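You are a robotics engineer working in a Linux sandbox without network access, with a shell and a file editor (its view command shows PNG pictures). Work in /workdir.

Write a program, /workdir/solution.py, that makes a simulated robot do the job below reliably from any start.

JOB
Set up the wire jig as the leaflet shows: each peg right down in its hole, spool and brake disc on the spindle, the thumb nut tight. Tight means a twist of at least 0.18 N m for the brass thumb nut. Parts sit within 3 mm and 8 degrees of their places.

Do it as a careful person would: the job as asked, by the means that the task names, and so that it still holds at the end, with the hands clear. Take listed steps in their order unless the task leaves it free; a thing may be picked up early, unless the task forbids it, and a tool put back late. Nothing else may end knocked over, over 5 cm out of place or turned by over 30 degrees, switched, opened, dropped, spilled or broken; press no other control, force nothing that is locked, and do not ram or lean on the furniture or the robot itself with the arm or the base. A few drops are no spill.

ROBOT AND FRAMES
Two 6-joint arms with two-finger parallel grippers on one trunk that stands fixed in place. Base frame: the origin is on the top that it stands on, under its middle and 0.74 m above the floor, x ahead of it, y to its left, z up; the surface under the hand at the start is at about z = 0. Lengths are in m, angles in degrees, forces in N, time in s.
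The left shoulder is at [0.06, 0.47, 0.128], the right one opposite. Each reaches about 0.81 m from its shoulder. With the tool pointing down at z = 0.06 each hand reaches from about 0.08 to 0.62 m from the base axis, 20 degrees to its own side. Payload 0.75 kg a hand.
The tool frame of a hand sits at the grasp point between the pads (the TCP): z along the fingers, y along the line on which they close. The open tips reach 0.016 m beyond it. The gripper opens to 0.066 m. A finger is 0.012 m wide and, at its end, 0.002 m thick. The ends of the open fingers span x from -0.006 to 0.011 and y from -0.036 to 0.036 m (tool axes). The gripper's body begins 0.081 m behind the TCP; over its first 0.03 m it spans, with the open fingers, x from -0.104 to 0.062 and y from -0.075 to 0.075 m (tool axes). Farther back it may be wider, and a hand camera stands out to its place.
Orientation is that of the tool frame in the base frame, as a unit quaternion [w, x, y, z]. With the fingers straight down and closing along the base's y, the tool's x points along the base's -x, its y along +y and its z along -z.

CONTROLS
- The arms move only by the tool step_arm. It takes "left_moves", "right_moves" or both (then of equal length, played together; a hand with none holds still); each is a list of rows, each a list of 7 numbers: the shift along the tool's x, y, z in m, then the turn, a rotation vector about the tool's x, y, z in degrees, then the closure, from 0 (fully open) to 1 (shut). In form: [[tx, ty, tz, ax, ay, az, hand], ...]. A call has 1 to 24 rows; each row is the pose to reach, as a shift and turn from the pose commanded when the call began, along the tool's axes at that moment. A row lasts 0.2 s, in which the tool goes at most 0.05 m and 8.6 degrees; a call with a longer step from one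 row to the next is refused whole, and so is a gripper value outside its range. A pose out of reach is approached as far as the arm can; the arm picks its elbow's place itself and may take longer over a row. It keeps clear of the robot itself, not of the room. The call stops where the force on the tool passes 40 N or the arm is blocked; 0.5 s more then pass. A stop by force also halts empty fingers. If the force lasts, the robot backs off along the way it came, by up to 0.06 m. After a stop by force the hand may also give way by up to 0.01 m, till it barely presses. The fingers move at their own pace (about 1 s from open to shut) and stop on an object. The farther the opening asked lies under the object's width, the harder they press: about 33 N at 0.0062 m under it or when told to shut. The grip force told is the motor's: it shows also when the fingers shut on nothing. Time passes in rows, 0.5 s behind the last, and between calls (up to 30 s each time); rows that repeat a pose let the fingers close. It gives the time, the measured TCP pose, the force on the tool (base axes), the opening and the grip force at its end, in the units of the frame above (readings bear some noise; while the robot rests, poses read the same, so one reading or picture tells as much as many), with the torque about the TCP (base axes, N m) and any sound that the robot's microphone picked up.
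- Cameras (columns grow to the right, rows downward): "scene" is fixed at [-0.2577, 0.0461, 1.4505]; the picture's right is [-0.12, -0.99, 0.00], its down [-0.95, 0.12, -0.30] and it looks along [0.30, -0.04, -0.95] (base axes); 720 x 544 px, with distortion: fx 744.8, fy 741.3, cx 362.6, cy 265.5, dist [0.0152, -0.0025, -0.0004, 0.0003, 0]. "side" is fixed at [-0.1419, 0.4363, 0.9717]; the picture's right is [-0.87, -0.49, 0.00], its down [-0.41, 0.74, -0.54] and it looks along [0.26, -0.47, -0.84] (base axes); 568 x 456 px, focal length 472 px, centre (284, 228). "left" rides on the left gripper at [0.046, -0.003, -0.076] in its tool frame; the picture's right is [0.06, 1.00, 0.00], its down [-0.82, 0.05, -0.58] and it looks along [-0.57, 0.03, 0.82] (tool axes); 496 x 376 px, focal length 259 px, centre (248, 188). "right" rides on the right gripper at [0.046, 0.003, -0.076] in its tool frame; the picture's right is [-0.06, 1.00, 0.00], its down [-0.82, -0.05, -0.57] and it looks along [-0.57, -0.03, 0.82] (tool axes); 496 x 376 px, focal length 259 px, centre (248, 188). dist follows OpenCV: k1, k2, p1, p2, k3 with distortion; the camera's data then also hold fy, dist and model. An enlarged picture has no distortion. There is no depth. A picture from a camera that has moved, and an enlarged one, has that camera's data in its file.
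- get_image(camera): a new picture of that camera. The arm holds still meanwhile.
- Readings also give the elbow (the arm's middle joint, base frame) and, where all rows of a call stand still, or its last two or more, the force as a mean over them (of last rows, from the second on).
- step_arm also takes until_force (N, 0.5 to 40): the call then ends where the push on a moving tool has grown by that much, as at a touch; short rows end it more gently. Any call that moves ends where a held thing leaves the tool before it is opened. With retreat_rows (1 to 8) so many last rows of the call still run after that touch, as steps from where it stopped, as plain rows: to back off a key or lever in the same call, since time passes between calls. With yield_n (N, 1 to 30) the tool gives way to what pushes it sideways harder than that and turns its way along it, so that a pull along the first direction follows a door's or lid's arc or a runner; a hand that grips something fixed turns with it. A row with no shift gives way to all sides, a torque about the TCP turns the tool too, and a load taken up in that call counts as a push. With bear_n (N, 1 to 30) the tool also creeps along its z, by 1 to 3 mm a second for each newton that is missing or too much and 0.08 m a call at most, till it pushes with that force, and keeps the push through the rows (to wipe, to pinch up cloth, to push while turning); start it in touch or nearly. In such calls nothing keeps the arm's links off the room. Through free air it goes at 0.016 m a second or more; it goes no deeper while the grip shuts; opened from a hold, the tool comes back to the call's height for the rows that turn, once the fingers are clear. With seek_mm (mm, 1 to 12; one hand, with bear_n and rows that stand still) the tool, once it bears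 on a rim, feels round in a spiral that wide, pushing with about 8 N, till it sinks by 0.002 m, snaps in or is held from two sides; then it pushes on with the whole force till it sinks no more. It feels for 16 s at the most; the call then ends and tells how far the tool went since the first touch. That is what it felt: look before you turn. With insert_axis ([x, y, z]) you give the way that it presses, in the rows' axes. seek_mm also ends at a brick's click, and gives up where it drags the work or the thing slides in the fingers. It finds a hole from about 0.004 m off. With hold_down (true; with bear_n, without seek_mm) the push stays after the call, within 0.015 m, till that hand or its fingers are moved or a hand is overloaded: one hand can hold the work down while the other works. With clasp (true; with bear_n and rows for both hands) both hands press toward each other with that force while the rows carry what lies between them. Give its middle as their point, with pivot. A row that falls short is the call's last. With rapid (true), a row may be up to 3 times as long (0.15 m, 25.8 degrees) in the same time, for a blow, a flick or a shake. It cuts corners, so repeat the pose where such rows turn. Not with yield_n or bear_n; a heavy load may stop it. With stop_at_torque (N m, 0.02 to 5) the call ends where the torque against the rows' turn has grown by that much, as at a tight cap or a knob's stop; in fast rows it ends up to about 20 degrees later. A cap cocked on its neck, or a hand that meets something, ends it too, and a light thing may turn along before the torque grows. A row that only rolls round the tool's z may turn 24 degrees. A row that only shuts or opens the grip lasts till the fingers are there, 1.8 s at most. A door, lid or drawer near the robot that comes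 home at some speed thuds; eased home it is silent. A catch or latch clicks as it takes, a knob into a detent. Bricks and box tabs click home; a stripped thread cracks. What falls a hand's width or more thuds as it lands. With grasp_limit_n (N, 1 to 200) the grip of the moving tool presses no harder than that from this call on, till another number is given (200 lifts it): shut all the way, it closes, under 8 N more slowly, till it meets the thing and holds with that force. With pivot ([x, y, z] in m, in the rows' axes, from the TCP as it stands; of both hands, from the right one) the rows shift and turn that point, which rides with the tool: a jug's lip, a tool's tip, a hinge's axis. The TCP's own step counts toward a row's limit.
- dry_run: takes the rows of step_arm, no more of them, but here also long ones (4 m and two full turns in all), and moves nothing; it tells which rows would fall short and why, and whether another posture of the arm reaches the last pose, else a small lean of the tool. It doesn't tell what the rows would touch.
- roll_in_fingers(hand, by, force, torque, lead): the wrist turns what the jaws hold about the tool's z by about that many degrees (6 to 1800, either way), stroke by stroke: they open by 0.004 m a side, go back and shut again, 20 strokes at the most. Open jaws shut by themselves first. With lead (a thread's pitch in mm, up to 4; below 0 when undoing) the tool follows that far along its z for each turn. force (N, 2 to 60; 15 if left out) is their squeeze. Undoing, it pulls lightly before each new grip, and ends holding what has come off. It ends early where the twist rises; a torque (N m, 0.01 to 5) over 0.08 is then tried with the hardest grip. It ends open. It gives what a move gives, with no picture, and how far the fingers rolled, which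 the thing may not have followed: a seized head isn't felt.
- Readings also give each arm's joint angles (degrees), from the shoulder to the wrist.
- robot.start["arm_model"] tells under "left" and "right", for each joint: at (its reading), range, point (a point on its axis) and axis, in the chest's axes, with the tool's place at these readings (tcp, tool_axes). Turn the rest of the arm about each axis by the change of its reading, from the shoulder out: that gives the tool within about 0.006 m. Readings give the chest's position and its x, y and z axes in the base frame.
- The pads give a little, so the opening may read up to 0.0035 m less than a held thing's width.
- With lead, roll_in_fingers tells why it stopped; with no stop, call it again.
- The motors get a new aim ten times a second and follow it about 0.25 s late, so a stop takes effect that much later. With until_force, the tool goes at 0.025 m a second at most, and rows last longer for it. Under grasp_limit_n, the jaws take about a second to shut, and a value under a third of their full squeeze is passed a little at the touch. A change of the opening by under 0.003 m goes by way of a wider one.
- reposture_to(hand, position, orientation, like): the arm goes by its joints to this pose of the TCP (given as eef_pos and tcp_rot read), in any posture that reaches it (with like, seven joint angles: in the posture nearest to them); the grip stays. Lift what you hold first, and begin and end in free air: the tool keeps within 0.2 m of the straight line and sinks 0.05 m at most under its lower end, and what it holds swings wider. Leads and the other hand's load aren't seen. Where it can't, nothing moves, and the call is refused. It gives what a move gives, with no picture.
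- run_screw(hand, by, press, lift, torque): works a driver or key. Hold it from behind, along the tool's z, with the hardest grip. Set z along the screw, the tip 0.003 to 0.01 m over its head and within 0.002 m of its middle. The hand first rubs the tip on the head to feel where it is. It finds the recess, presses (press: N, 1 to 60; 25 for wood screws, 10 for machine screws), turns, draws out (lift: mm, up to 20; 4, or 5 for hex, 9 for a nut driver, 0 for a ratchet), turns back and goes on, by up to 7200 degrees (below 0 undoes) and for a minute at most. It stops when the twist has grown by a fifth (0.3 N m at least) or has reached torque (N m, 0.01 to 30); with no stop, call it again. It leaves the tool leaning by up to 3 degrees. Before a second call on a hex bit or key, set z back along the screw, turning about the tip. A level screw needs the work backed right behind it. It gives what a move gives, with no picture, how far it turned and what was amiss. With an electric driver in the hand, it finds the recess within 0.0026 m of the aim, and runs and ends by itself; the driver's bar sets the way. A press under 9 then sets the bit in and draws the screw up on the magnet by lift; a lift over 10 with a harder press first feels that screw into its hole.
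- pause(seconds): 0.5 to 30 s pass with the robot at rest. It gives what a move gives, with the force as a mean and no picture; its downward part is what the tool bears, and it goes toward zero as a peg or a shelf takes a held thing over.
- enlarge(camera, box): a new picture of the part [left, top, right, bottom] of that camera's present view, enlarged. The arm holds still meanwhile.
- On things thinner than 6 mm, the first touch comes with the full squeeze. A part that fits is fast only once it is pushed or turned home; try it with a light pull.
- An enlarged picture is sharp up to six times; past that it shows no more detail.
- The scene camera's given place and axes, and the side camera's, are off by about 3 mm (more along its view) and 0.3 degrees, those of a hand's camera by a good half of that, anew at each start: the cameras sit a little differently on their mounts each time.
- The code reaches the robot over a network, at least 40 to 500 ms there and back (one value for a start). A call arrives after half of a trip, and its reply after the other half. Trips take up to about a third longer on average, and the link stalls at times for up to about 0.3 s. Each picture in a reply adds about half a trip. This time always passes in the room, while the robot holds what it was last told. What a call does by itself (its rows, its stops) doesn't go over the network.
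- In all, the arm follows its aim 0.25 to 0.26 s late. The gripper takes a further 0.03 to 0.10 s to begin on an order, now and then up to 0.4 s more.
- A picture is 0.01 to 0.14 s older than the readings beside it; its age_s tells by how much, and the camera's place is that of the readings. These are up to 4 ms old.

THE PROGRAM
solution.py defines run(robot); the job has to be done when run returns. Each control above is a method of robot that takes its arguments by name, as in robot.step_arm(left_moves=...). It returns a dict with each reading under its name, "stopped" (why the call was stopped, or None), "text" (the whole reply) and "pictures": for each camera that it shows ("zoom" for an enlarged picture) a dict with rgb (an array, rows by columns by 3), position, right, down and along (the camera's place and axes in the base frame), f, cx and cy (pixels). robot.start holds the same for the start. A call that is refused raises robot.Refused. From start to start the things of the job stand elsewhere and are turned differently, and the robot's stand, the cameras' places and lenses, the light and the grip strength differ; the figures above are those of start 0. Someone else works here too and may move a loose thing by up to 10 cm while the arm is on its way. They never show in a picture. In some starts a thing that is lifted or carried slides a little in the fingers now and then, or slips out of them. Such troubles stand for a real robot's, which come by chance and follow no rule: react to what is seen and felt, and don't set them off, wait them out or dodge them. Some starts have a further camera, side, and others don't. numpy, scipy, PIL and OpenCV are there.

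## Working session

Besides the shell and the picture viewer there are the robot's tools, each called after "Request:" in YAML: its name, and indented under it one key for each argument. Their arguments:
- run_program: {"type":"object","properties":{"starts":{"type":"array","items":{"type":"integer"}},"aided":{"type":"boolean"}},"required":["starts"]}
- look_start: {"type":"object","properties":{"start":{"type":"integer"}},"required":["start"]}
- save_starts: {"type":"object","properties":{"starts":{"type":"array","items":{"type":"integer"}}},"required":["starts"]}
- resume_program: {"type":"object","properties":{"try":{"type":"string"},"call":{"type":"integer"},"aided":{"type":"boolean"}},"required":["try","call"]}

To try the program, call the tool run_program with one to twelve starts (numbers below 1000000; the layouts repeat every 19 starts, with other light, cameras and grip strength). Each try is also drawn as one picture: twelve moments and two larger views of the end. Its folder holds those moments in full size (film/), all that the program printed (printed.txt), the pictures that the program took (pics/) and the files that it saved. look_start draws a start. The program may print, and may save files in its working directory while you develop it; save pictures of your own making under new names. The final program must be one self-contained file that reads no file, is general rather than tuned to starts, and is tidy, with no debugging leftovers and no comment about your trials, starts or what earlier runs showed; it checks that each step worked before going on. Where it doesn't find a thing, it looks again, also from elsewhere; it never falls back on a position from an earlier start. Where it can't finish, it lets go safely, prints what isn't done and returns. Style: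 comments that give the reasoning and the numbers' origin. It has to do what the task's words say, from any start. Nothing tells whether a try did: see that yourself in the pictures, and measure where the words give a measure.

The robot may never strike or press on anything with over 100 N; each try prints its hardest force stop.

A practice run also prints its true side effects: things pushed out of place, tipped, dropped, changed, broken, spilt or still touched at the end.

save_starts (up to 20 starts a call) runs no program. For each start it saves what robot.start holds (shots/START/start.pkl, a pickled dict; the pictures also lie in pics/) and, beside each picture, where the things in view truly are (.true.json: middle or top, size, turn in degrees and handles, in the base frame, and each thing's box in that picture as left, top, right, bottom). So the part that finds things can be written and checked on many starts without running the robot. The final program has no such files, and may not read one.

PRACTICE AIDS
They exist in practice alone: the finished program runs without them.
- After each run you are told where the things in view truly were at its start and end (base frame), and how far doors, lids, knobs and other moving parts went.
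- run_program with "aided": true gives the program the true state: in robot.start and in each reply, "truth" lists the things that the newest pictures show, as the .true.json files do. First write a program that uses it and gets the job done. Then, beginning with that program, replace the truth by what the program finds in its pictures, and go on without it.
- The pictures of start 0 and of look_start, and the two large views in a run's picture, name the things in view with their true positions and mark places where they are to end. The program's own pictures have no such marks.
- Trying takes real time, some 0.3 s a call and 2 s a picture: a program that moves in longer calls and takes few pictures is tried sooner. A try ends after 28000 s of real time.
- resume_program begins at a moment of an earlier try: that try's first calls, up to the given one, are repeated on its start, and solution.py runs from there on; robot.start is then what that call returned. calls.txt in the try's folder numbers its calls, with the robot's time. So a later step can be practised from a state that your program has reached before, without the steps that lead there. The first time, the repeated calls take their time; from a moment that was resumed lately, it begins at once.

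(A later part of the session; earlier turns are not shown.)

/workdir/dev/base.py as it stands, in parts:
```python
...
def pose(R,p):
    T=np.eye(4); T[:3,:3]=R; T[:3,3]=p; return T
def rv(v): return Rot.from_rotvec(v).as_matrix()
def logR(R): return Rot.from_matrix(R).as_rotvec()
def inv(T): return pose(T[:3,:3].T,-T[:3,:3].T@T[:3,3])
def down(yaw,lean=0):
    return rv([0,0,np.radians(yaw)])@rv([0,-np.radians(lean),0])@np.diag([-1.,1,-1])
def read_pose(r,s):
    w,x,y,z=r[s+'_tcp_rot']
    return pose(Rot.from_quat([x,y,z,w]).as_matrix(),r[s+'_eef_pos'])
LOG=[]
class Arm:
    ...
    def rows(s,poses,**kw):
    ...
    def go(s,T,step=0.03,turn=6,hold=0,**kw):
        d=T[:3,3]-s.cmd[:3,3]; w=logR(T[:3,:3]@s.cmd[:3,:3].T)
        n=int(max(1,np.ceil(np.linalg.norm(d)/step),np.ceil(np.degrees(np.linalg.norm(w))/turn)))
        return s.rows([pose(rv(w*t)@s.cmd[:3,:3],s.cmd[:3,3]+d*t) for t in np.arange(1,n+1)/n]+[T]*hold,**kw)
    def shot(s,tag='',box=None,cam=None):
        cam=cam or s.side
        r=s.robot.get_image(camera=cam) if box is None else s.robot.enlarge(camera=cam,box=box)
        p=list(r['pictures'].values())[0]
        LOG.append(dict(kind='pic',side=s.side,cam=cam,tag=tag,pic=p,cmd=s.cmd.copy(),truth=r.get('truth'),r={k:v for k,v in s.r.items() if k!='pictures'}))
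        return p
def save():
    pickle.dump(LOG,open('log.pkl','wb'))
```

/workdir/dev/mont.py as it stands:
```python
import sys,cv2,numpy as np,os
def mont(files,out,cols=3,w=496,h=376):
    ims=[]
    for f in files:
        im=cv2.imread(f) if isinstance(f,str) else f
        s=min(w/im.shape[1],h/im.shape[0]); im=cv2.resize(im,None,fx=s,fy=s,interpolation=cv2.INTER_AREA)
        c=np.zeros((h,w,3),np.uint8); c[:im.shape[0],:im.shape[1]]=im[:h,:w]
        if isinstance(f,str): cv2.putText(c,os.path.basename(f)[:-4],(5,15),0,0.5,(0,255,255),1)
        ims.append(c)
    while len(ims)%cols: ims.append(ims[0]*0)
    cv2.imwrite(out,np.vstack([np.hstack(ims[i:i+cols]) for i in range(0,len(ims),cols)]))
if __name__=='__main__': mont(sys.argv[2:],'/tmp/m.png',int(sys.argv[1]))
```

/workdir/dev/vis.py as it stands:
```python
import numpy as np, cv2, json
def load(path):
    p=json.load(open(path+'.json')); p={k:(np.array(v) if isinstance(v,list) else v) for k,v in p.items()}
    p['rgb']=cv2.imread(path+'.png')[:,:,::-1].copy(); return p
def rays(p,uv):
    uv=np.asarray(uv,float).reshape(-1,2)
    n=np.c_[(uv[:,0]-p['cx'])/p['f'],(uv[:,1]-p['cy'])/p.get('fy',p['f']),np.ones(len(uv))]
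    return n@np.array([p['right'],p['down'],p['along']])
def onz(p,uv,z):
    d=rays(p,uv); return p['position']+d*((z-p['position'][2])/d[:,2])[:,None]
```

View /tmp/m.png

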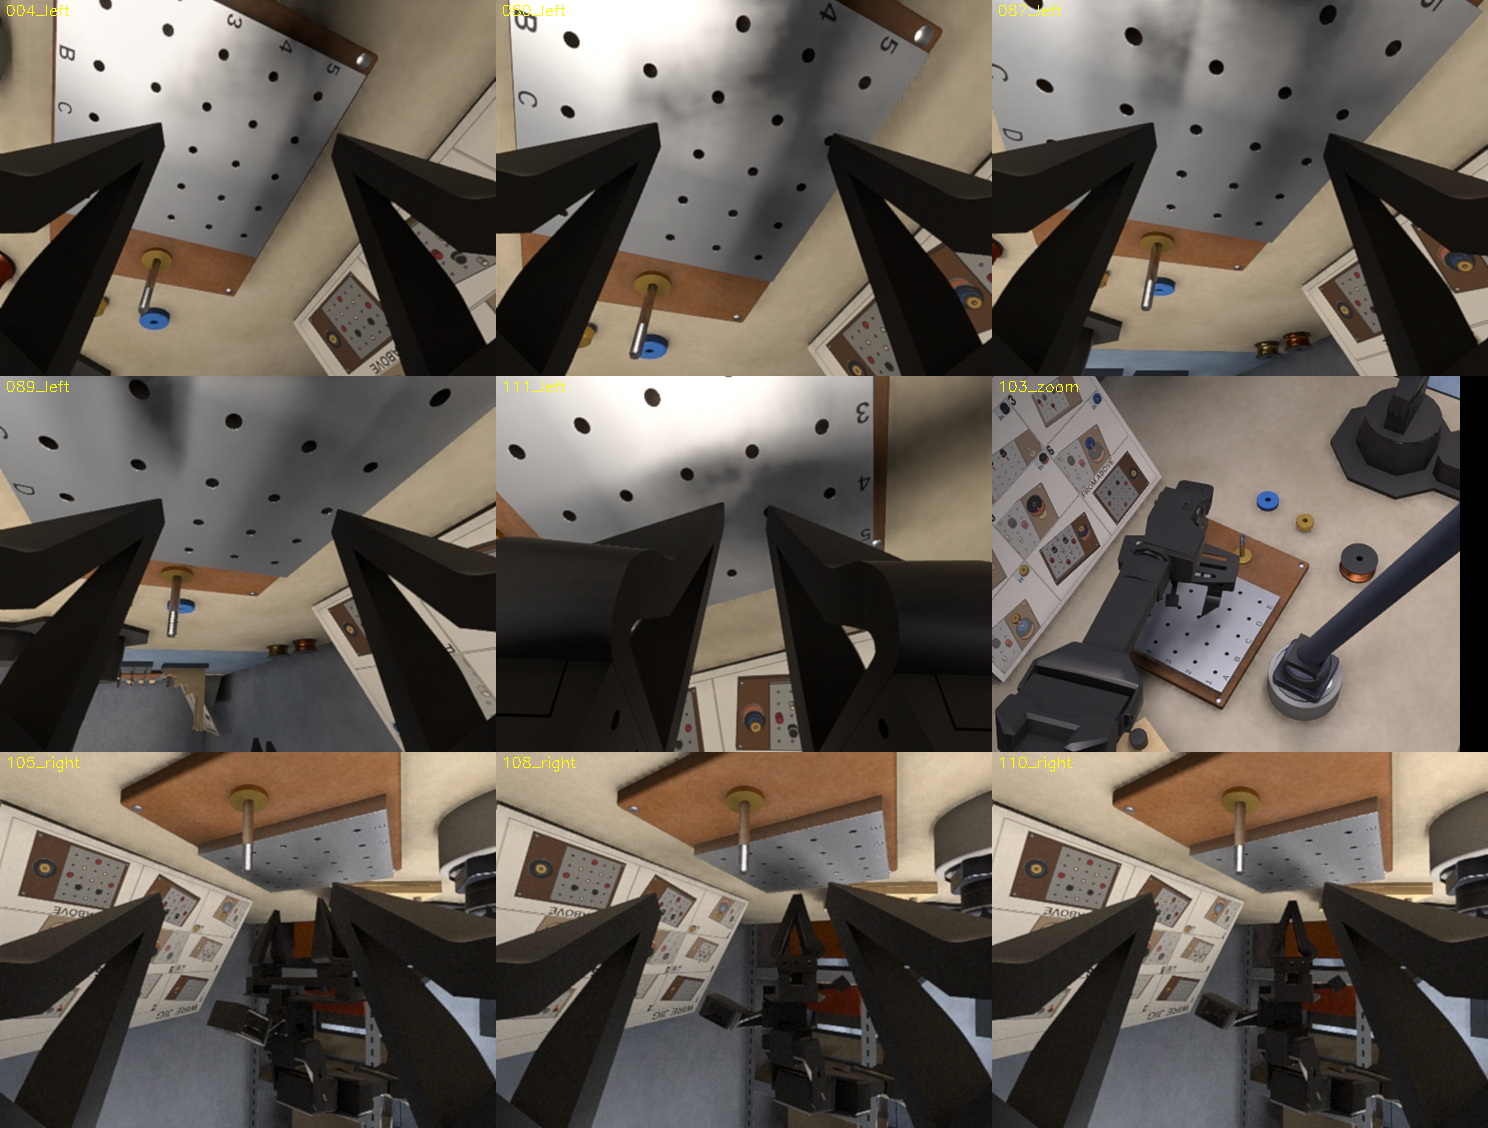

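```bash
cd /workdir/dev && cat >> base.py <<'EOF'
class Kin:
    def __init__(s,start,side):
        m=start['arm_model'][side]; k=[0,1,3,4,5,6]; s.k=k
        s.q0=np.radians(m['at'])[k]; s.pt=np.array(m['point'])[k]+start['chest position']; s.ax=np.array(m['axis'])[k]
        s.ax/=np.linalg.norm(s.ax,axis=1)[:,None]
        s.T0=pose(Rot.from_matrix(np.array(m['tool_axes']).T).as_matrix(),np.array(m['tcp'])+start['chest position'])
    def fk(s,q,jac=False):
        G=np.eye(4); P=[];A=[]
        for a,p,d in zip(s.ax,s.pt,q-s.q0):
            A.append(G[:3,:3]@a); P.append(G[:3,:3]@p+G[:3,3])
            R=rv(a*d); G=G@pose(R,p-R@p)
        T=G@s.T0
        if jac:
            A=np.array(A);P=np.array(P)
            return T,np.vstack([np.cross(A,T[:3,3]-P).T,A.T])
        return T
    def ik(s,T,q):
        for _ in range(30):
            F,J=s.fk(q,True); e=np.r_[T[:3,3]-F[:3,3],logR(T[:3,:3]@F[:3,:3].T)]
            if np.abs(e).max()<1e-7: break
            q=q+np.clip(np.linalg.solve(J.T@J+1e-8*np.eye(6),J.T@e),-.3,.3)
        return q
    def q(s,r,side): return np.radians(r[side+'_joint angles'])[s.k]
EOF
python3 -c "
from base import *
np.set_printoptions(precision=2,suppress=True,linewidth=200)
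L=pickle.load(open('../runs/003_start0/log.pkl','rb'))
S=pickle.load(open('../shots/0/start.pkl','rb'))
K=Kin(S,'left')
M=[l for l in L if l['kind']=='move' and l['side']=='left']
qp=None
for l in M[:3]+M[20:]:
    T=read_pose(l['r'],'left'); q=K.q(l['r'],'left'); F,J=K.fk(q,True)
    qm=K.ik(T,q); qc=K.ik(l['cmd'],q)
    tau=J.T@np.r_[l['r']['left_contact_force'],l['r']['left_ft_torque']]
    print((F[:3,3]-T[:3,3])*1e3,'e',np.degrees(qc-qm),'dq',np.degrees(qm-qp) if qp is not None else '','tau',tau); qp=qm
"
```

```text
[0.09 0.4  0.13] e [ 0.32  0.23  0.36  0.4  -0.16 -0.24] dq  tau [ 0.02 -1.01 -1.18 -0.01  0.    0.08]
[ 0.27 -0.23 -0.28] e [ 0.54 -0.05 -0.47  0.39 -0.09  0.67] dq [  8.81  35.   -28.66   0.01  -5.29   8.11] tau [-0.17  0.75  3.42 -0.12  2.21 -0.1 ]
[ 0.27  0.07 -0.38] e [ 0.45 -0.   -0.52  0.3  -0.01  0.6 ] dq [-0.03  0.   -0.02  0.09 -0.05 -0.05] tau [-0.04  0.68  2.94 -0.08  1.89 -0.09]
[ 0.36 -0.17  0.4 ] e [-0.29 -0.49 -0.29  0.3   0.06 -0.31] dq [ 1.1   0.33  0.   -0.   -0.17  1.27] tau [0.23 0.64 0.87 0.18 0.27 0.1 ]
[0.53 0.19 0.4 ] e [-0.26 -0.37 -0.46  0.31  0.13 -0.28] dq [-0.27 -0.01  0.02 -0.   -0.01 -0.27] tau [0.21 0.92 1.71 0.12 0.83 0.05]
[0.43 0.19 0.3 ] e [-0.28 -0.57 -0.14  0.31 -0.   -0.3 ] dq [-0.01  0.   -0.02 -0.    0.02 -0.01] tau [ 0.44  0.17 -0.03  0.26 -0.11  0.1 ]
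[0.4  0.01 0.39] e [-0.34 -0.81  0.22  0.38 -0.04 -0.37] dq [ 0.02  0.05 -0.06 -0.08 -0.08  0.04] tau [ 0.42 -0.83 -2.29  0.2  -1.31  0.11]
[-0.17  0.3  -0.13] e [-0.29 -0.96  0.16  0.32 -0.07 -0.31] dq [-0.08 -0.04  0.36  0.06 -0.07 -0.1 ] tau [ 0.06 -0.08 -2.48  0.08 -1.84  0.1 ]
[-0.3   0.   -0.04] e [-0.26 -1.16  0.17  0.68 -0.17 -0.36] dq [-0.06  0.02  0.29 -0.36 -0.01  0.02] tau [ 0.08 -0.54 -3.21  0.09 -2.25  0.06]
[-0.28 -0.25  0.05] e [-0.26 -1.38  0.25  0.53 -0.21 -0.33] dq [-0.07 -0.16  0.51  0.15 -0.18 -0.1 ] tau [ 0.05 -0.23 -2.94  0.1  -2.12  0.06]
[-0.37  0.06 -0.18] e [-0.32 -1.31  0.07  0.53 -0.1  -0.39] dq [-0.   -0.45  0.77 -0.   -0.32  0.  ] tau [-0.03 -0.29 -3.35  0.14 -2.38  0.12]
[-0.28 -0.04 -0.09] e [-0.43 -1.47  0.52  0.61 -0.3  -0.52] dq [ 0.04 -0.21  0.14 -0.07 -0.01  0.06] tau [ 0.25 -0.65 -3.48  0.19 -2.34  0.07]
[ 0.31  0.24 -0.17] e [-0.35 -1.09 -0.06  0.62 -0.26 -0.37] dq [-0.01 -0.01 -0.01 -0.02  0.17 -0.08] tau [-0.07  1.41  1.22  0.05  0.19  0.04]
[ 0.04  0.19 -0.27] e [-0.24 -0.67 -0.6   0.61  0.02 -0.33] dq [-0.04 -0.04 -0.05  0.01 -0.07  0.02] tau [ 0.31  1.51  2.44  0.21  1.06 -0.  ]
[ 0.23  0.3  -0.46] e [-0.23 -0.33 -0.7   0.67  0.03 -0.33] dq [ 0.05  0.04 -0.5  -0.06  0.21  0.06] tau [-0.18  1.08  3.03 -0.02  1.72 -0.01]
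[ 0.21  0.05 -0.31] e [-0.18 -0.15 -0.53  0.73 -0.07 -0.29] dq [ 0.02  0.2  -0.76 -0.06  0.32  0.02] tau [-0.17  0.56  2.87  0.    1.87 -0.02]
[ 0.09  0.21 -0.36] e [-0.07 -0.15 -0.35  0.64 -0.18 -0.15] dq [-0.05  0.38 -0.79  0.09  0.33 -0.07] tau [-0.18  0.96  3.33 -0.04  2.06 -0.02]
[ 0.17 -0.01 -0.15] e [-0.01 -0.09 -0.46  0.64 -0.12 -0.09] dq [ 0.    0.33 -0.51  0.    0.18  0.  ] tau [-0.14  0.7   2.92  0.02  1.89  0.02]
[ 0.17 -0.09  0.05] e [ 0.02 -0.05 -0.55  0.73 -0.15 -0.07] dq [ 0.03  0.35 -0.53 -0.09  0.26  0.05] tau [-0.07  0.74  3.03  0.01  2.03 -0.09]
[ 0.36 -0.17  0.26] e [ 0.06  0.05 -0.73  0.73 -0.07 -0.03] dq [ 0.02  0.28 -0.44  0.    0.15  0.02] tau [ 0.02  1.08  3.25  0.02  2.05 -0.04]
[-0.12  0.18  0.15] e [ 0.07  0.03 -0.71  0.73 -0.07 -0.02] dq [ 0.05  0.42 -0.65  0.    0.23  0.05] tau [-0.59  0.57  2.68 -0.24  1.87 -0.08]
[ 0.07 -0.42 -0.17] e [ 0.01 -0.35 -0.1   0.71 -0.14 -0.08] dq [-0.   -0.01  0.02  0.01 -0.17 -0.  ] tau [-0.16 -0.25  0.68 -0.09  0.72 -0.09]
[-0.25  0.22 -0.48] e [-0.03 -0.8   0.58  0.71 -0.37 -0.12] dq [-0.02  0.06 -0.05 -0.   -0.   -0.02] tau [-0.17 -0.43 -0.87 -0.1  -0.42 -0.05]
[-0.2   0.3  -0.55] e [-0.05 -1.15  0.45  0.58 -0.23 -0.12] dq [-0.05 -0.04  0.74  0.14 -0.37 -0.07] tau [ 0.02 -0.47 -2.75  0.   -1.86 -0.04]
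[-0.15 -0.21  0.42] e [-0.12 -1.51  0.29  0.62 -0.19 -0.2 ] dq [ 0.01 -0.03  0.78 -0.04 -0.26  0.02] tau [-0.3  -0.03 -3.19 -0.09 -2.41 -0.  ]
[-0.26  0.18 -0.27] e [-0.09 -1.52  0.15  0.55 -0.13 -0.15] dq [-0.03 -0.03  0.01  0.07  0.11 -0.05] tau [ 0.4   0.28 -2.    0.21 -1.72 -0.01]
[-0.25  0.02 -0.56] e [-0.12 -1.5  -0.03  0.63 -0.05 -0.2 ] dq [ 0.03 -0.06  0.04 -0.09  0.09  0.05] tau [-0.13  0.62 -1.45 -0.04 -1.5   0.  ]
[ 0.09  0.33 -0.12] e [-0.17 -1.4  -0.15  0.63 -0.03 -0.25] dq [ 0.05 -0.14 -0.01  0.    0.15  0.05] tau [ 0.35  0.3  -1.75  0.17 -1.58 -0.  ]
[-0.19  0.11 -0.4 ] e [-0.14 -1.48 -0.16  0.66 -0.26 -0.16] dq [-0.03  0.04 -0.12 -0.03  0.4  -0.09] tau [ 0.15  1.57  0.05  0.11 -0.8  -0.01]
[-0.09  0.09 -0.54] e [-0.16 -1.45 -0.37  0.67 -0.24 -0.18] dq [ 0.02 -0.11 -0.06 -0.01  0.33  0.02] tau [ 0.24  2.27  1.25  0.17 -0.21  0.01]
[ 0.03 -0.36  0.32] e [-0.13 -1.5  -0.29  0.6  -0.35 -0.19] dq [-0.03 -0.03 -0.35  0.08  0.46  0.01] tau [ 0.41  2.61  1.64  0.23 -0.08 -0.01]
[-0.01  0.28  0.16] e [-0.14 -1.52 -0.35  0.6  -0.27 -0.2 ] dq [ 0.01 -0.05 -0.21  0.    0.26  0.01] tau [-0.47  2.55  1.3  -0.14 -0.31  0.06]
[-0.01 -0.09  0.25] e [-0.16 -1.35 -0.16  0.66 -0.39 -0.16] dq [ 0.02 -0.1   0.08 -0.06 -0.23 -0.04] tau [ 0.48  1.76  0.02  0.28 -0.8   0.06]
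[0.04 0.02 0.1 ] e [-0.18 -1.35  0.26  0.7  -0.4  -0.27] dq [ 0.03  0.08 -0.15 -0.05 -0.34  0.1 ] tau [ 0.16  0.12 -2.62  0.13 -2.05  0.08]
[ 0.   -0.29 -0.13] e [-0.16 -1.19  0.44  0.68 -0.41 -0.24] dq [-0.03 -0.08  0.09  0.03 -0.33 -0.03] tau [-0.1  -0.61 -2.98  0.01 -1.99  0.05]
[-0.11  0.13 -0.48] e [-0.12 -1.13  0.4   0.59 -0.36 -0.19] dq [-0.04  0.02  0.3   0.09 -0.39 -0.05] tau [-0.15 -0.34 -2.91 -0.02 -2.06 -0.  ]
[-0.03 -0.27  0.53] e [-0.15 -1.06  0.64  0.67 -0.59 -0.23] dq [ 0.03  0.01  0.02 -0.08 -0.12  0.04] tau [ 0.12 -0.38 -2.09  0.07 -1.39 -0.01]
[-0.14 -0.12  0.38] e [-0.17 -0.97  0.62  0.73 -0.4  -0.27] dq [ 0.02 -0.01  0.28 -0.06 -0.52  0.04] tau [ 0.13 -0.63 -2.27  0.11 -1.37  0.05]
[-0.15  0.06  0.14] e [-0.17 -0.84  0.45  0.73 -0.37 -0.28] dq [ 0.   -0.05  0.42 -0.   -0.38  0.01] tau [ 0.18 -0.55 -1.81  0.15 -1.06  0.07]
[0.01 0.14 0.23] e [-0.16 -0.78  0.63  0.64 -0.53 -0.25] dq [-0.02  0.03  0.07  0.09 -0.17 -0.03] tau [-0.2  -0.73 -2.43 -0.04 -1.46  0.07]
[-0.05  0.01 -0.12] e [-0.15 -0.65  0.39  0.64 -0.42 -0.24] dq [-0.01 -0.04  0.49 -0.   -0.45 -0.  ] tau [-0.25 -0.47 -1.65 -0.05 -0.98  0.01]
[-0.04 -0.05 -0.12] e [-0.18 -0.71  0.09  0.73 -0.13 -0.3 ] dq [ 0.04 -0.03  0.05 -0.09  0.06  0.06] tau [ 0.07  0.43  0.1   0.05 -0.22 -0.01]
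[-0.3   0.16 -0.3 ] e [-0.1  -0.87 -0.02  0.59 -0.21 -0.18] dq [-0.08  0.07 -0.15  0.14  0.41 -0.12] tau [-0.36  0.4  -0.62 -0.17 -0.74 -0.05]
[ 0.18  0.39 -0.27] e [-0.17 -0.97 -0.24  0.71 -0.27 -0.28] dq [ 0.07  0.02 -0.03 -0.11  0.4   0.09] tau [-0.11  1.22  1.47 -0.03  0.48 -0.02]
[ 0.17 -0.05  0.06] e [-0.16 -0.99 -0.38  0.71 -0.12 -0.26] dq [-0.01 -0.07 -0.12  0.    0.19 -0.02] tau [0.4  1.91 2.67 0.2  1.07 0.01]
[ 0.42 -0.08  0.25] e [-0.06  0.12 -0.67  0.67 -0.46 -0.19] dq [ 0.51  4.68 -1.29  0.04 -3.86  0.54] tau [ 0.15  0.89  3.58  0.09  2.46 -0.09]
[ 0.15  0.48 -0.25] e [-0.19 -1.52  0.63  0.75 -0.51 -0.16] dq [ 5.41 -5.76 10.8  -0.08 -4.66  5.24] tau [ 0.19 -0.27 -3.38  0.07 -2.27 -0.06]
[ 0.06  0.01 -0.07] e [-0.41 -0.17 -0.27  0.68 -0.37 -0.42] dq [ -8.85  20.33 -36.31   0.06  15.41  -8.79] tau [-0.15  1.76  4.12 -0.04  3.09  0.09]
[-0.29  0.3  -0.29] e [ 0.13 -1.4   0.7   0.65 -0.73 -0.13] dq [  3.92 -22.07  40.19  -2.04 -32.41   5.22] tau [-0.23  0.3  -3.05 -0.16 -2.11 -0.07]
[ 0.1  -0.07  0.07] e [-0.02 -1.05  0.26  1.27 -0.44 -0.72] dq [  0.94  -6.67  14.4   -5.72 -22.64   5.61] tau [-0.17  0.67 -2.28 -0.18 -1.42 -0.05]
[ 0.1  0.6 -0.5] e [-0.17 -0.32  0.15  0.59 -0.36 -0.09] dq [ -2.74  18.66 -39.37   8.95  64.58  -8.86] tau [ 0.01  0.22  1.95 -0.03  1.57  0.08]
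[-0.4  -0.41  0.02] e [ 0.32 -1.7   0.47  0.35 -0.29  0.51] dq [  0.92  -3.69   6.92  -0.83 -17.21  40.86] tau [ 0.16 -0.28 -3.73 -0.03 -2.83 -0.08]
[-0.05 -0.11  0.2 ] e [ 0.1  -1.33  0.19  0.55 -0.04 -0.24] dq [  0.23  -0.37   0.29  -0.26  -0.25 -79.23] tau [-0.29 -0.45 -3.12 -0.07 -2.23  0.01]
[-0.06 -0.17  0.14] e [-0.31 -1.39 -0.53  0.42 -0.08  0.06] dq [-0.53 -8.2  -5.4   0.15 14.43 38.76] tau [ 0.04  2.35  1.34 -0.01 -0.22 -0.06]
[0.37 0.07 0.5 ] e [ 0.53 -0.49  1.    0.5  -0.47  0.29] dq [  0.09   8.39   6.81  -0.08 -17.24   0.71] tau [-0.3  -1.65 -1.19 -0.17 -0.13 -0.08]
[ 0.07  0.14 -0.11] e [ 0.14 -0.52  0.33  0.68 -0.15 -0.01] dq [ 0.38  0.02  0.68 -0.14 -0.35 50.28] tau [-0.67 -1.26 -2.   -0.33 -0.94 -0.09]
[-0.59 -0.43  0.18] e [ 0.13 -0.63  0.37  0.67 -0.32 -0.02] dq [ 0.    0.12 -0.04  0.01  0.18  0.  ] tau [-0.57 -1.09 -2.05 -0.24 -1.12 -0.08]
```

```bash
cd /workdir/dev && cat >> vis.py <<'EOF'
from base import *
from scipy.optimize import least_squares
def camT(p): return pose(Rot.from_matrix(np.array([p['right'],p['down'],p['along']]).T).as_matrix(),p['position'])
def proj(p,C,P):
    X=(np.asarray(P).reshape(-1,3)-C[:3,3])@C[:3,:3]
    return X[:,:2]/X[:,2:]*p['f']+[p['cx'],p['cy']]
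def blobs(p,k=31):
    g=cv2.GaussianBlur(p['rgb'].astype(np.float32).mean(2),(0,0),0.7)
    bg=cv2.morphologyEx(g,cv2.MORPH_CLOSE,cv2.getStructuringElement(cv2.MORPH_ELLIPSE,(k,k)))
    m=((g<0.6*bg)&(bg>40)).astype(np.uint8)
    cs,_=cv2.findContours(m,cv2.RETR_EXTERNAL,cv2.CHAIN_APPROX_NONE); out=[]
    for c in cs:
        if len(c)<8: continue
        (x,y),(a,b),t=cv2.fitEllipse(c); A=cv2.contourArea(c)
        if a*b==0 or abs(A/(np.pi*a*b/4)-1)>0.15 or a/b<0.3: continue
        mm=np.zeros_like(m); cv2.drawContours(mm,[c],-1,1,-1); M=cv2.moments(mm)
        out.append([M['m10']/M['m00'],M['m01']/M['m00'],a+1,b+1])
    return np.array(out)
EOF
cat > a1.py <<'EOF'
from vis import *
np.set_printoptions(precision=2,suppress=True,linewidth=200)
L=pickle.load(open('../runs/003_start0/log.pkl','rb'))
S=pickle.load(open('../shots/0/start.pkl','rb'))
c=np.array([0.184,-0.0198,0.024]); a=np.radians(-90.45); ex=np.array([np.cos(a),np.sin(a),0]); ey=np.cross([0,0,1],ex)
G=np.array([c+0.032*(i*ex+j*ey) for i in range(-2,3) for j in range(-2,3)])
for l in L:
    if l['kind']!='pic' or l['cam']!='left': continue
    p=l['pic']; B=blobs(p); C0=camT(p); C=C0.copy()
    for tol in (0.014,0.008,0.003,0.002):
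        q=dict(p,position=C[:3,3],right=C[:3,0],down=C[:3,1],along=C[:3,2])
        P=onz(q,B[:,:2],c[2]); d=np.linalg.norm(P[:,None]-G[None],axis=2); j=d.argmin(1); ok=d.min(1)<tol
        f=lambda x:(proj(p,pose(rv(x[3:])@C0[:3,:3],C0[:3,3]+x[:3]),G[j[ok]])-B[ok,:2]).ravel()
        r=least_squares(f,np.zeros(6),loss='soft_l1',f_scale=0.5); x=r.x; C=pose(rv(x[3:])@C0[:3,:3],C0[:3,3]+x[:3])
    T=read_pose(l['r'],'left'); Tt=C@inv(C0)@T
    dist=(G[j[ok]]-C[:3,3])@C[:3,2]
    print(l['tag'].ljust(30),ok.sum(),'rms %.2f'%np.sqrt(np.mean(r.fun**2)),'dp',(Tt-T)[:3,3]*1e3,'drot',np.degrees(x[3:]),'tool',np.degrees(logR((inv(T)@Tt)[:3,:3])),'d',np.median(B[ok,3]*dist/p['f'])*1e3, l['r']['left_joint angles'])
print(inv(T)@C0)
EOF
python3 a1.py
```

```text
first                          17 rms 0.11 dp [-15.08  -0.05  -1.49] drot [ 2.61 -2.87 -1.21] tool [-3.6   1.48  1.19] d 6.18562291101894 [74.5, 23.1, 0.0, 79.2, -0.4, 78.3, 4.4]
-70 0 [0.18, 0.0, 0.08]        15 rms 0.10 dp [-15.73  -0.13  -1.38] drot [ 2.43 -2.92 -1.46] tool [-3.6   1.27  1.42] d 6.3554436441695 [75.7, 28.6, 0.0, 77.9, -0.7, 74.4, 5.7]
-70 0 [0.13, 0.03, 0.08]       14 rms 0.10 dp [-14.37   0.44  -1.08] drot [ 2.31 -2.97 -1.76] tool [-3.62  1.15  1.7 ] d 5.87519148527399 [81.1, 22.9, 0.0, 88.7, -0.7, 69.9, 11.1]
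-70 0 [0.23, -0.05, 0.08]      9 rms 0.07 dp [-17.23  -0.71  -1.74] drot [ 2.59 -2.81 -0.81] tool [-3.54  1.46  0.78] d 6.877341793961701 [72.3, 43.2, 0.0, 52.4, -0.7, 85.2, 2.3]
-70 15 [0.18, 0, 0.08]         3 rms 0.00 dp [  7.11  -4.47 -36.96] drot [-11.91 -30.05   5.5 ] tool [-24.84 -21.41   0.09] d 4.271681914603563 [76.3, 21.1, 0.0, 92.7, -2.9, 52.7, 7.6]
-70 30 [0.18, 0, 0.08]         15 rms 0.16 dp [11.6  -2.13 -3.65] drot [ 2.25 -2.25 -2.3 ] tool [-1.4   1.31  3.43] d 6.264322387261632 [77.1, 14.5, 0.0, 106.9, -8.2, 30.2, 12.9]
-70 -15 [0.18, 0.03, 0.1]      17 rms 0.20 dp [-14.92  -0.46  -0.09] drot [ 2.77 -3.2  -1.18] tool [-4.12  1.51  0.1 ] d 6.061962297896068 [74.4, 33.2, 0.0, 67.6, 0.5, 94.9, 4.3]
-30 0 [0.18, 0, 0.1]           14 rms 0.08 dp [-15.14   0.12  -1.39] drot [ 2.49 -3.09 -1.36] tool [-3.73 -1.44  1.27] d 6.441324046236763 [75.4, 29.5, 0.0, 74.4, -0.3, 77.6, 45.1]
-110 0 [0.18, 0, 0.1]          16 rms 0.11 dp [-15.9   -0.05  -1.3 ] drot [ 2.64 -2.84 -1.29] tool [-1.81  3.45  1.24] d 6.139095249639412 [75.6, 29.1, 0.0, 74.7, -0.6, 77.4, -34.1]
-70 0 [0.18, 0.03, 0.2]        15 rms 0.10 dp [-14.86   0.18  -1.37] drot [ 2.52 -3.   -0.54] tool [-3.69  1.36  0.43] d 5.922035359019984 [75.1, 20.9, 0.0, 69.3, -0.5, 91.8, 4.7]
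-70 0 [0.18, 0.0, 0.08]        16 rms 0.10 dp [-15.73  -0.14  -1.58] drot [ 2.55 -2.86 -1.42] tool [-3.56  1.4   1.44] d 6.386748736210816 [75.1, 29.2, 0.0, 76.2, -0.5, 74.5, 5.4]
closed                         10 rms 0.07 dp [-15.19   0.17  -1.21] drot [ 2.52 -3.02 -1.47] tool [-3.4  -2.    1.45] d 7.068029073750962 [75.6, 29.4, 0.0, 76.8, -0.6, 74.3, 55.7]
[[ 0.06 -0.82 -0.57  0.05]
 [ 1.    0.05  0.03 -0.  ]
 [ 0.   -0.57  0.82 -0.08]
 [ 0.    0.    0.    1.  ]]
```

```bash
cd /workdir/dev && cat > e2.py <<'EOF'
def run(robot):
    L=Arm(robot,'left'); R=Arm(robot,'right')
    K=Kin(robot.start,'left')
    T0=pose(down(-70),[0.19,0.02,0.11])
    L.go(pose(down(-70),[0.18,0.2,0.2])); L.go(T0,hold=2); L.shot('first')
    q0=K.ik(T0,K.q(L.r,'left'))
    for j in range(6):
        for s in (1,-1):
            d=np.zeros(6); d[j]=np.radians(3*s)
            L.rows([K.fk(q0+d*t) for t in (.5,1,1,.6,.3,0,0)]); L.shot(f'j{j} {s}')
    for j in range(6):
        for a in [.25,.5,.75,1,1.25,1.5,2,1.5,1,.5,0,-.5,-1,-1.5,-1,-.5,0]:
            d=np.zeros(6); d[j]=np.radians(a)
            L.rows([K.fk(q0+d)]); LOG[-1]['probe']=(j,a)
    for yaw,lean,p in [(-70,0,[0.13,0.08,0.12]),(-70,0,[0.25,-0.08,0.12]),(-70,0,[0.19,0.02,0.22]),(-70,20,[0.19,0.15,0.15]),(-80,0,[0.13,0.24,0.12]),(-80,0,[0.15,0.30,0.10]),(-40,0,[0.12,0.25,0.08]),(-80,20,[0.13,0.24,0.2]),(-120,20,[0.3,0.2,0.2]),(-70,-20,[0.19,0.02,0.12]),(-10,0,[0.17,0,0.11]),(50,0,[0.17,-0.03,0.11]),(-70,0,[0.19,0,0.11]),(-140,0,[0.19,0,0.11]),(-70,30,[0.19,-0.02,0.08])]:
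        L.go(pose(down(yaw,lean),p),hold=2); L.shot(f'{yaw} {lean} {p}')
    L.go(pose(down(-70),[0.19,0.1,0.12]))
    for yaw,lean,p in [(70,0,[0.17,-0.1,0.16]),(70,0,[0.17,-0.15,0.12]),(70,0,[0.2,-0.2,0.12]),(70,15,[0.17,-0.15,0.12]),(30,0,[0.17,-0.12,0.12]),(120,0,[0.17,-0.12,0.12]),(70,0,[0.17,-0.25,0.2]),(70,0,[0.195,-0.263,0.06]),(70,0,[0.122,-0.251,0.06]),(100,0,[0.017,-0.218,0.08]),(70,0,[0.15,-0.25,0.14]),(75,55,[0.175,-0.2,0.09])]:
        R.go(pose(down(yaw,lean),p),hold=2); R.shot(f'{yaw} {lean} {p}')
    R.shot('z',box=[160,10,330,140])
    R.go(pose(down(85,65),[0.17,-0.08,0.13]),hold=2)
    L.go(pose(down(0),[0.19,0.04,0.1]),hold=2); R.shot('gripper'); R.shot('z',box=[160,70,330,200])
    L.go(pose(down(-90),[0.19,0.04,0.1]),hold=2); R.shot('gripper'); R.shot('z',box=[160,70,330,200])
    save()
EOF
cat base.py e2.py > ../solution.py
```

```text
(no output)
```

Request:
run_program:
  starts: [0]
  aided: true

```text
start 0: the program ran to its end; ended at 216 s after 192 calls; force stops 0; side effects: none; picture: runs/004_start0/film.png
truly, at the start (base frame, m): large black peg middle [0.145, 0.293, 0.025], turned -115.0 degrees; large black peg middle [0.149, 0.181, 0.025], turned -115.0 degrees; medium red peg middle [0.078, 0.268, 0.025], turned -115.0 degrees; medium red peg middle [0.19, 0.272, 0.025], turned -115.0 degrees; medium red peg middle [0.103, 0.202, 0.025], turned -115.0 degrees; small white peg middle [0.099, 0.314, 0.025], turned -115.0 degrees; small white peg middle [0.169, 0.227, 0.025], turned -115.0 degrees; small white peg middle [0.058, 0.223, 0.025], turned -115.0 degrees; small white peg middle [0.124, 0.248, 0.025], turned -115.0 degrees; jig wire spool middle [0.017, -0.218, 0.013], turned -88.0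 degrees; brake disc middle [0.195, -0.263, 0.005], turned 74.0 degrees; brass thumb nut middle [0.122, -0.251, 0.007], turned 94.0 degrees; brass wire spool middle [0.48, -0.545, 0.013], turned -90.0 degrees; copper wire spool middle [0.51, -0.465, 0.013], turned -90.0 degrees; peg block middle [0.124, 0.248, 0.011], turned -115.0 degrees; leaflet middle [0.463, -0.013, 0.133], turned -89.0 degrees
truly, at the end (base frame, m): large black peg middle [0.145, 0.293, 0.025], turned -115.0 degrees; large black peg middle [0.149, 0.181, 0.025], turned -115.0 degrees; medium red peg middle [0.078, 0.268, 0.025], turned -115.0 degrees; medium red peg middle [0.19, 0.272, 0.025], turned -115.0 degrees; medium red peg middle [0.103, 0.202, 0.025], turned -115.0 degrees; small white peg middle [0.099, 0.314, 0.025], turned -115.0 degrees; small white peg middle [0.169, 0.227, 0.025], turned -115.0 degrees; small white peg middle [0.058, 0.223, 0.025], turned -115.0 degrees; small white peg middle [0.124, 0.248, 0.025], turned -115.0 degrees; jig wire spool middle [0.017, -0.218, 0.013], turned -88.0 degrees; brake disc middle [0.195, -0.263, 0.005], turned 74.0 degrees; brass thumb nut middle [0.122, -0.251, 0.007], turned 94.0 degrees; peg block middle [0.124, 0.248, 0.011], turned -115.0 degrees; leaflet middle [0.463, -0.013, 0.133], turned -89.0 degrees
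```

```bash
cd /workdir/runs/004*/pics; ls *.png | tr '\n' ' '; F=$(ls *right.png *zoom.png | sort | tail -12); python3 ../../../dev/mont.py 4 $F
```

```text
000_left.png 000_right.png 000_scene.png 000_side.png 004_left.png 006_left.png 008_left.png 011_left.png 013_left.png 015_left.png 018_left.png 020_left.png 022_left.png 025_left.png 027_left.png 029_left.png 032_left.png 152_left.png 155_left.png 157_left.png 159_left.png 162_left.png 164_left.png 166_left.png 169_left.png 171_left.png 173_left.png 176_left.png 178_left.png 181_left.png 183_left.png 185_left.png 189_right.png 191_right.png 193_right.png 196_right.png 198_right.png 200_right.png 203_right.png 205_right.png 207_right.png 209_right.png 211_right.png 214_right.png 215_zoom.png 218_right.png 219_zoom.png 221_right.png 223_zoom.png 
```

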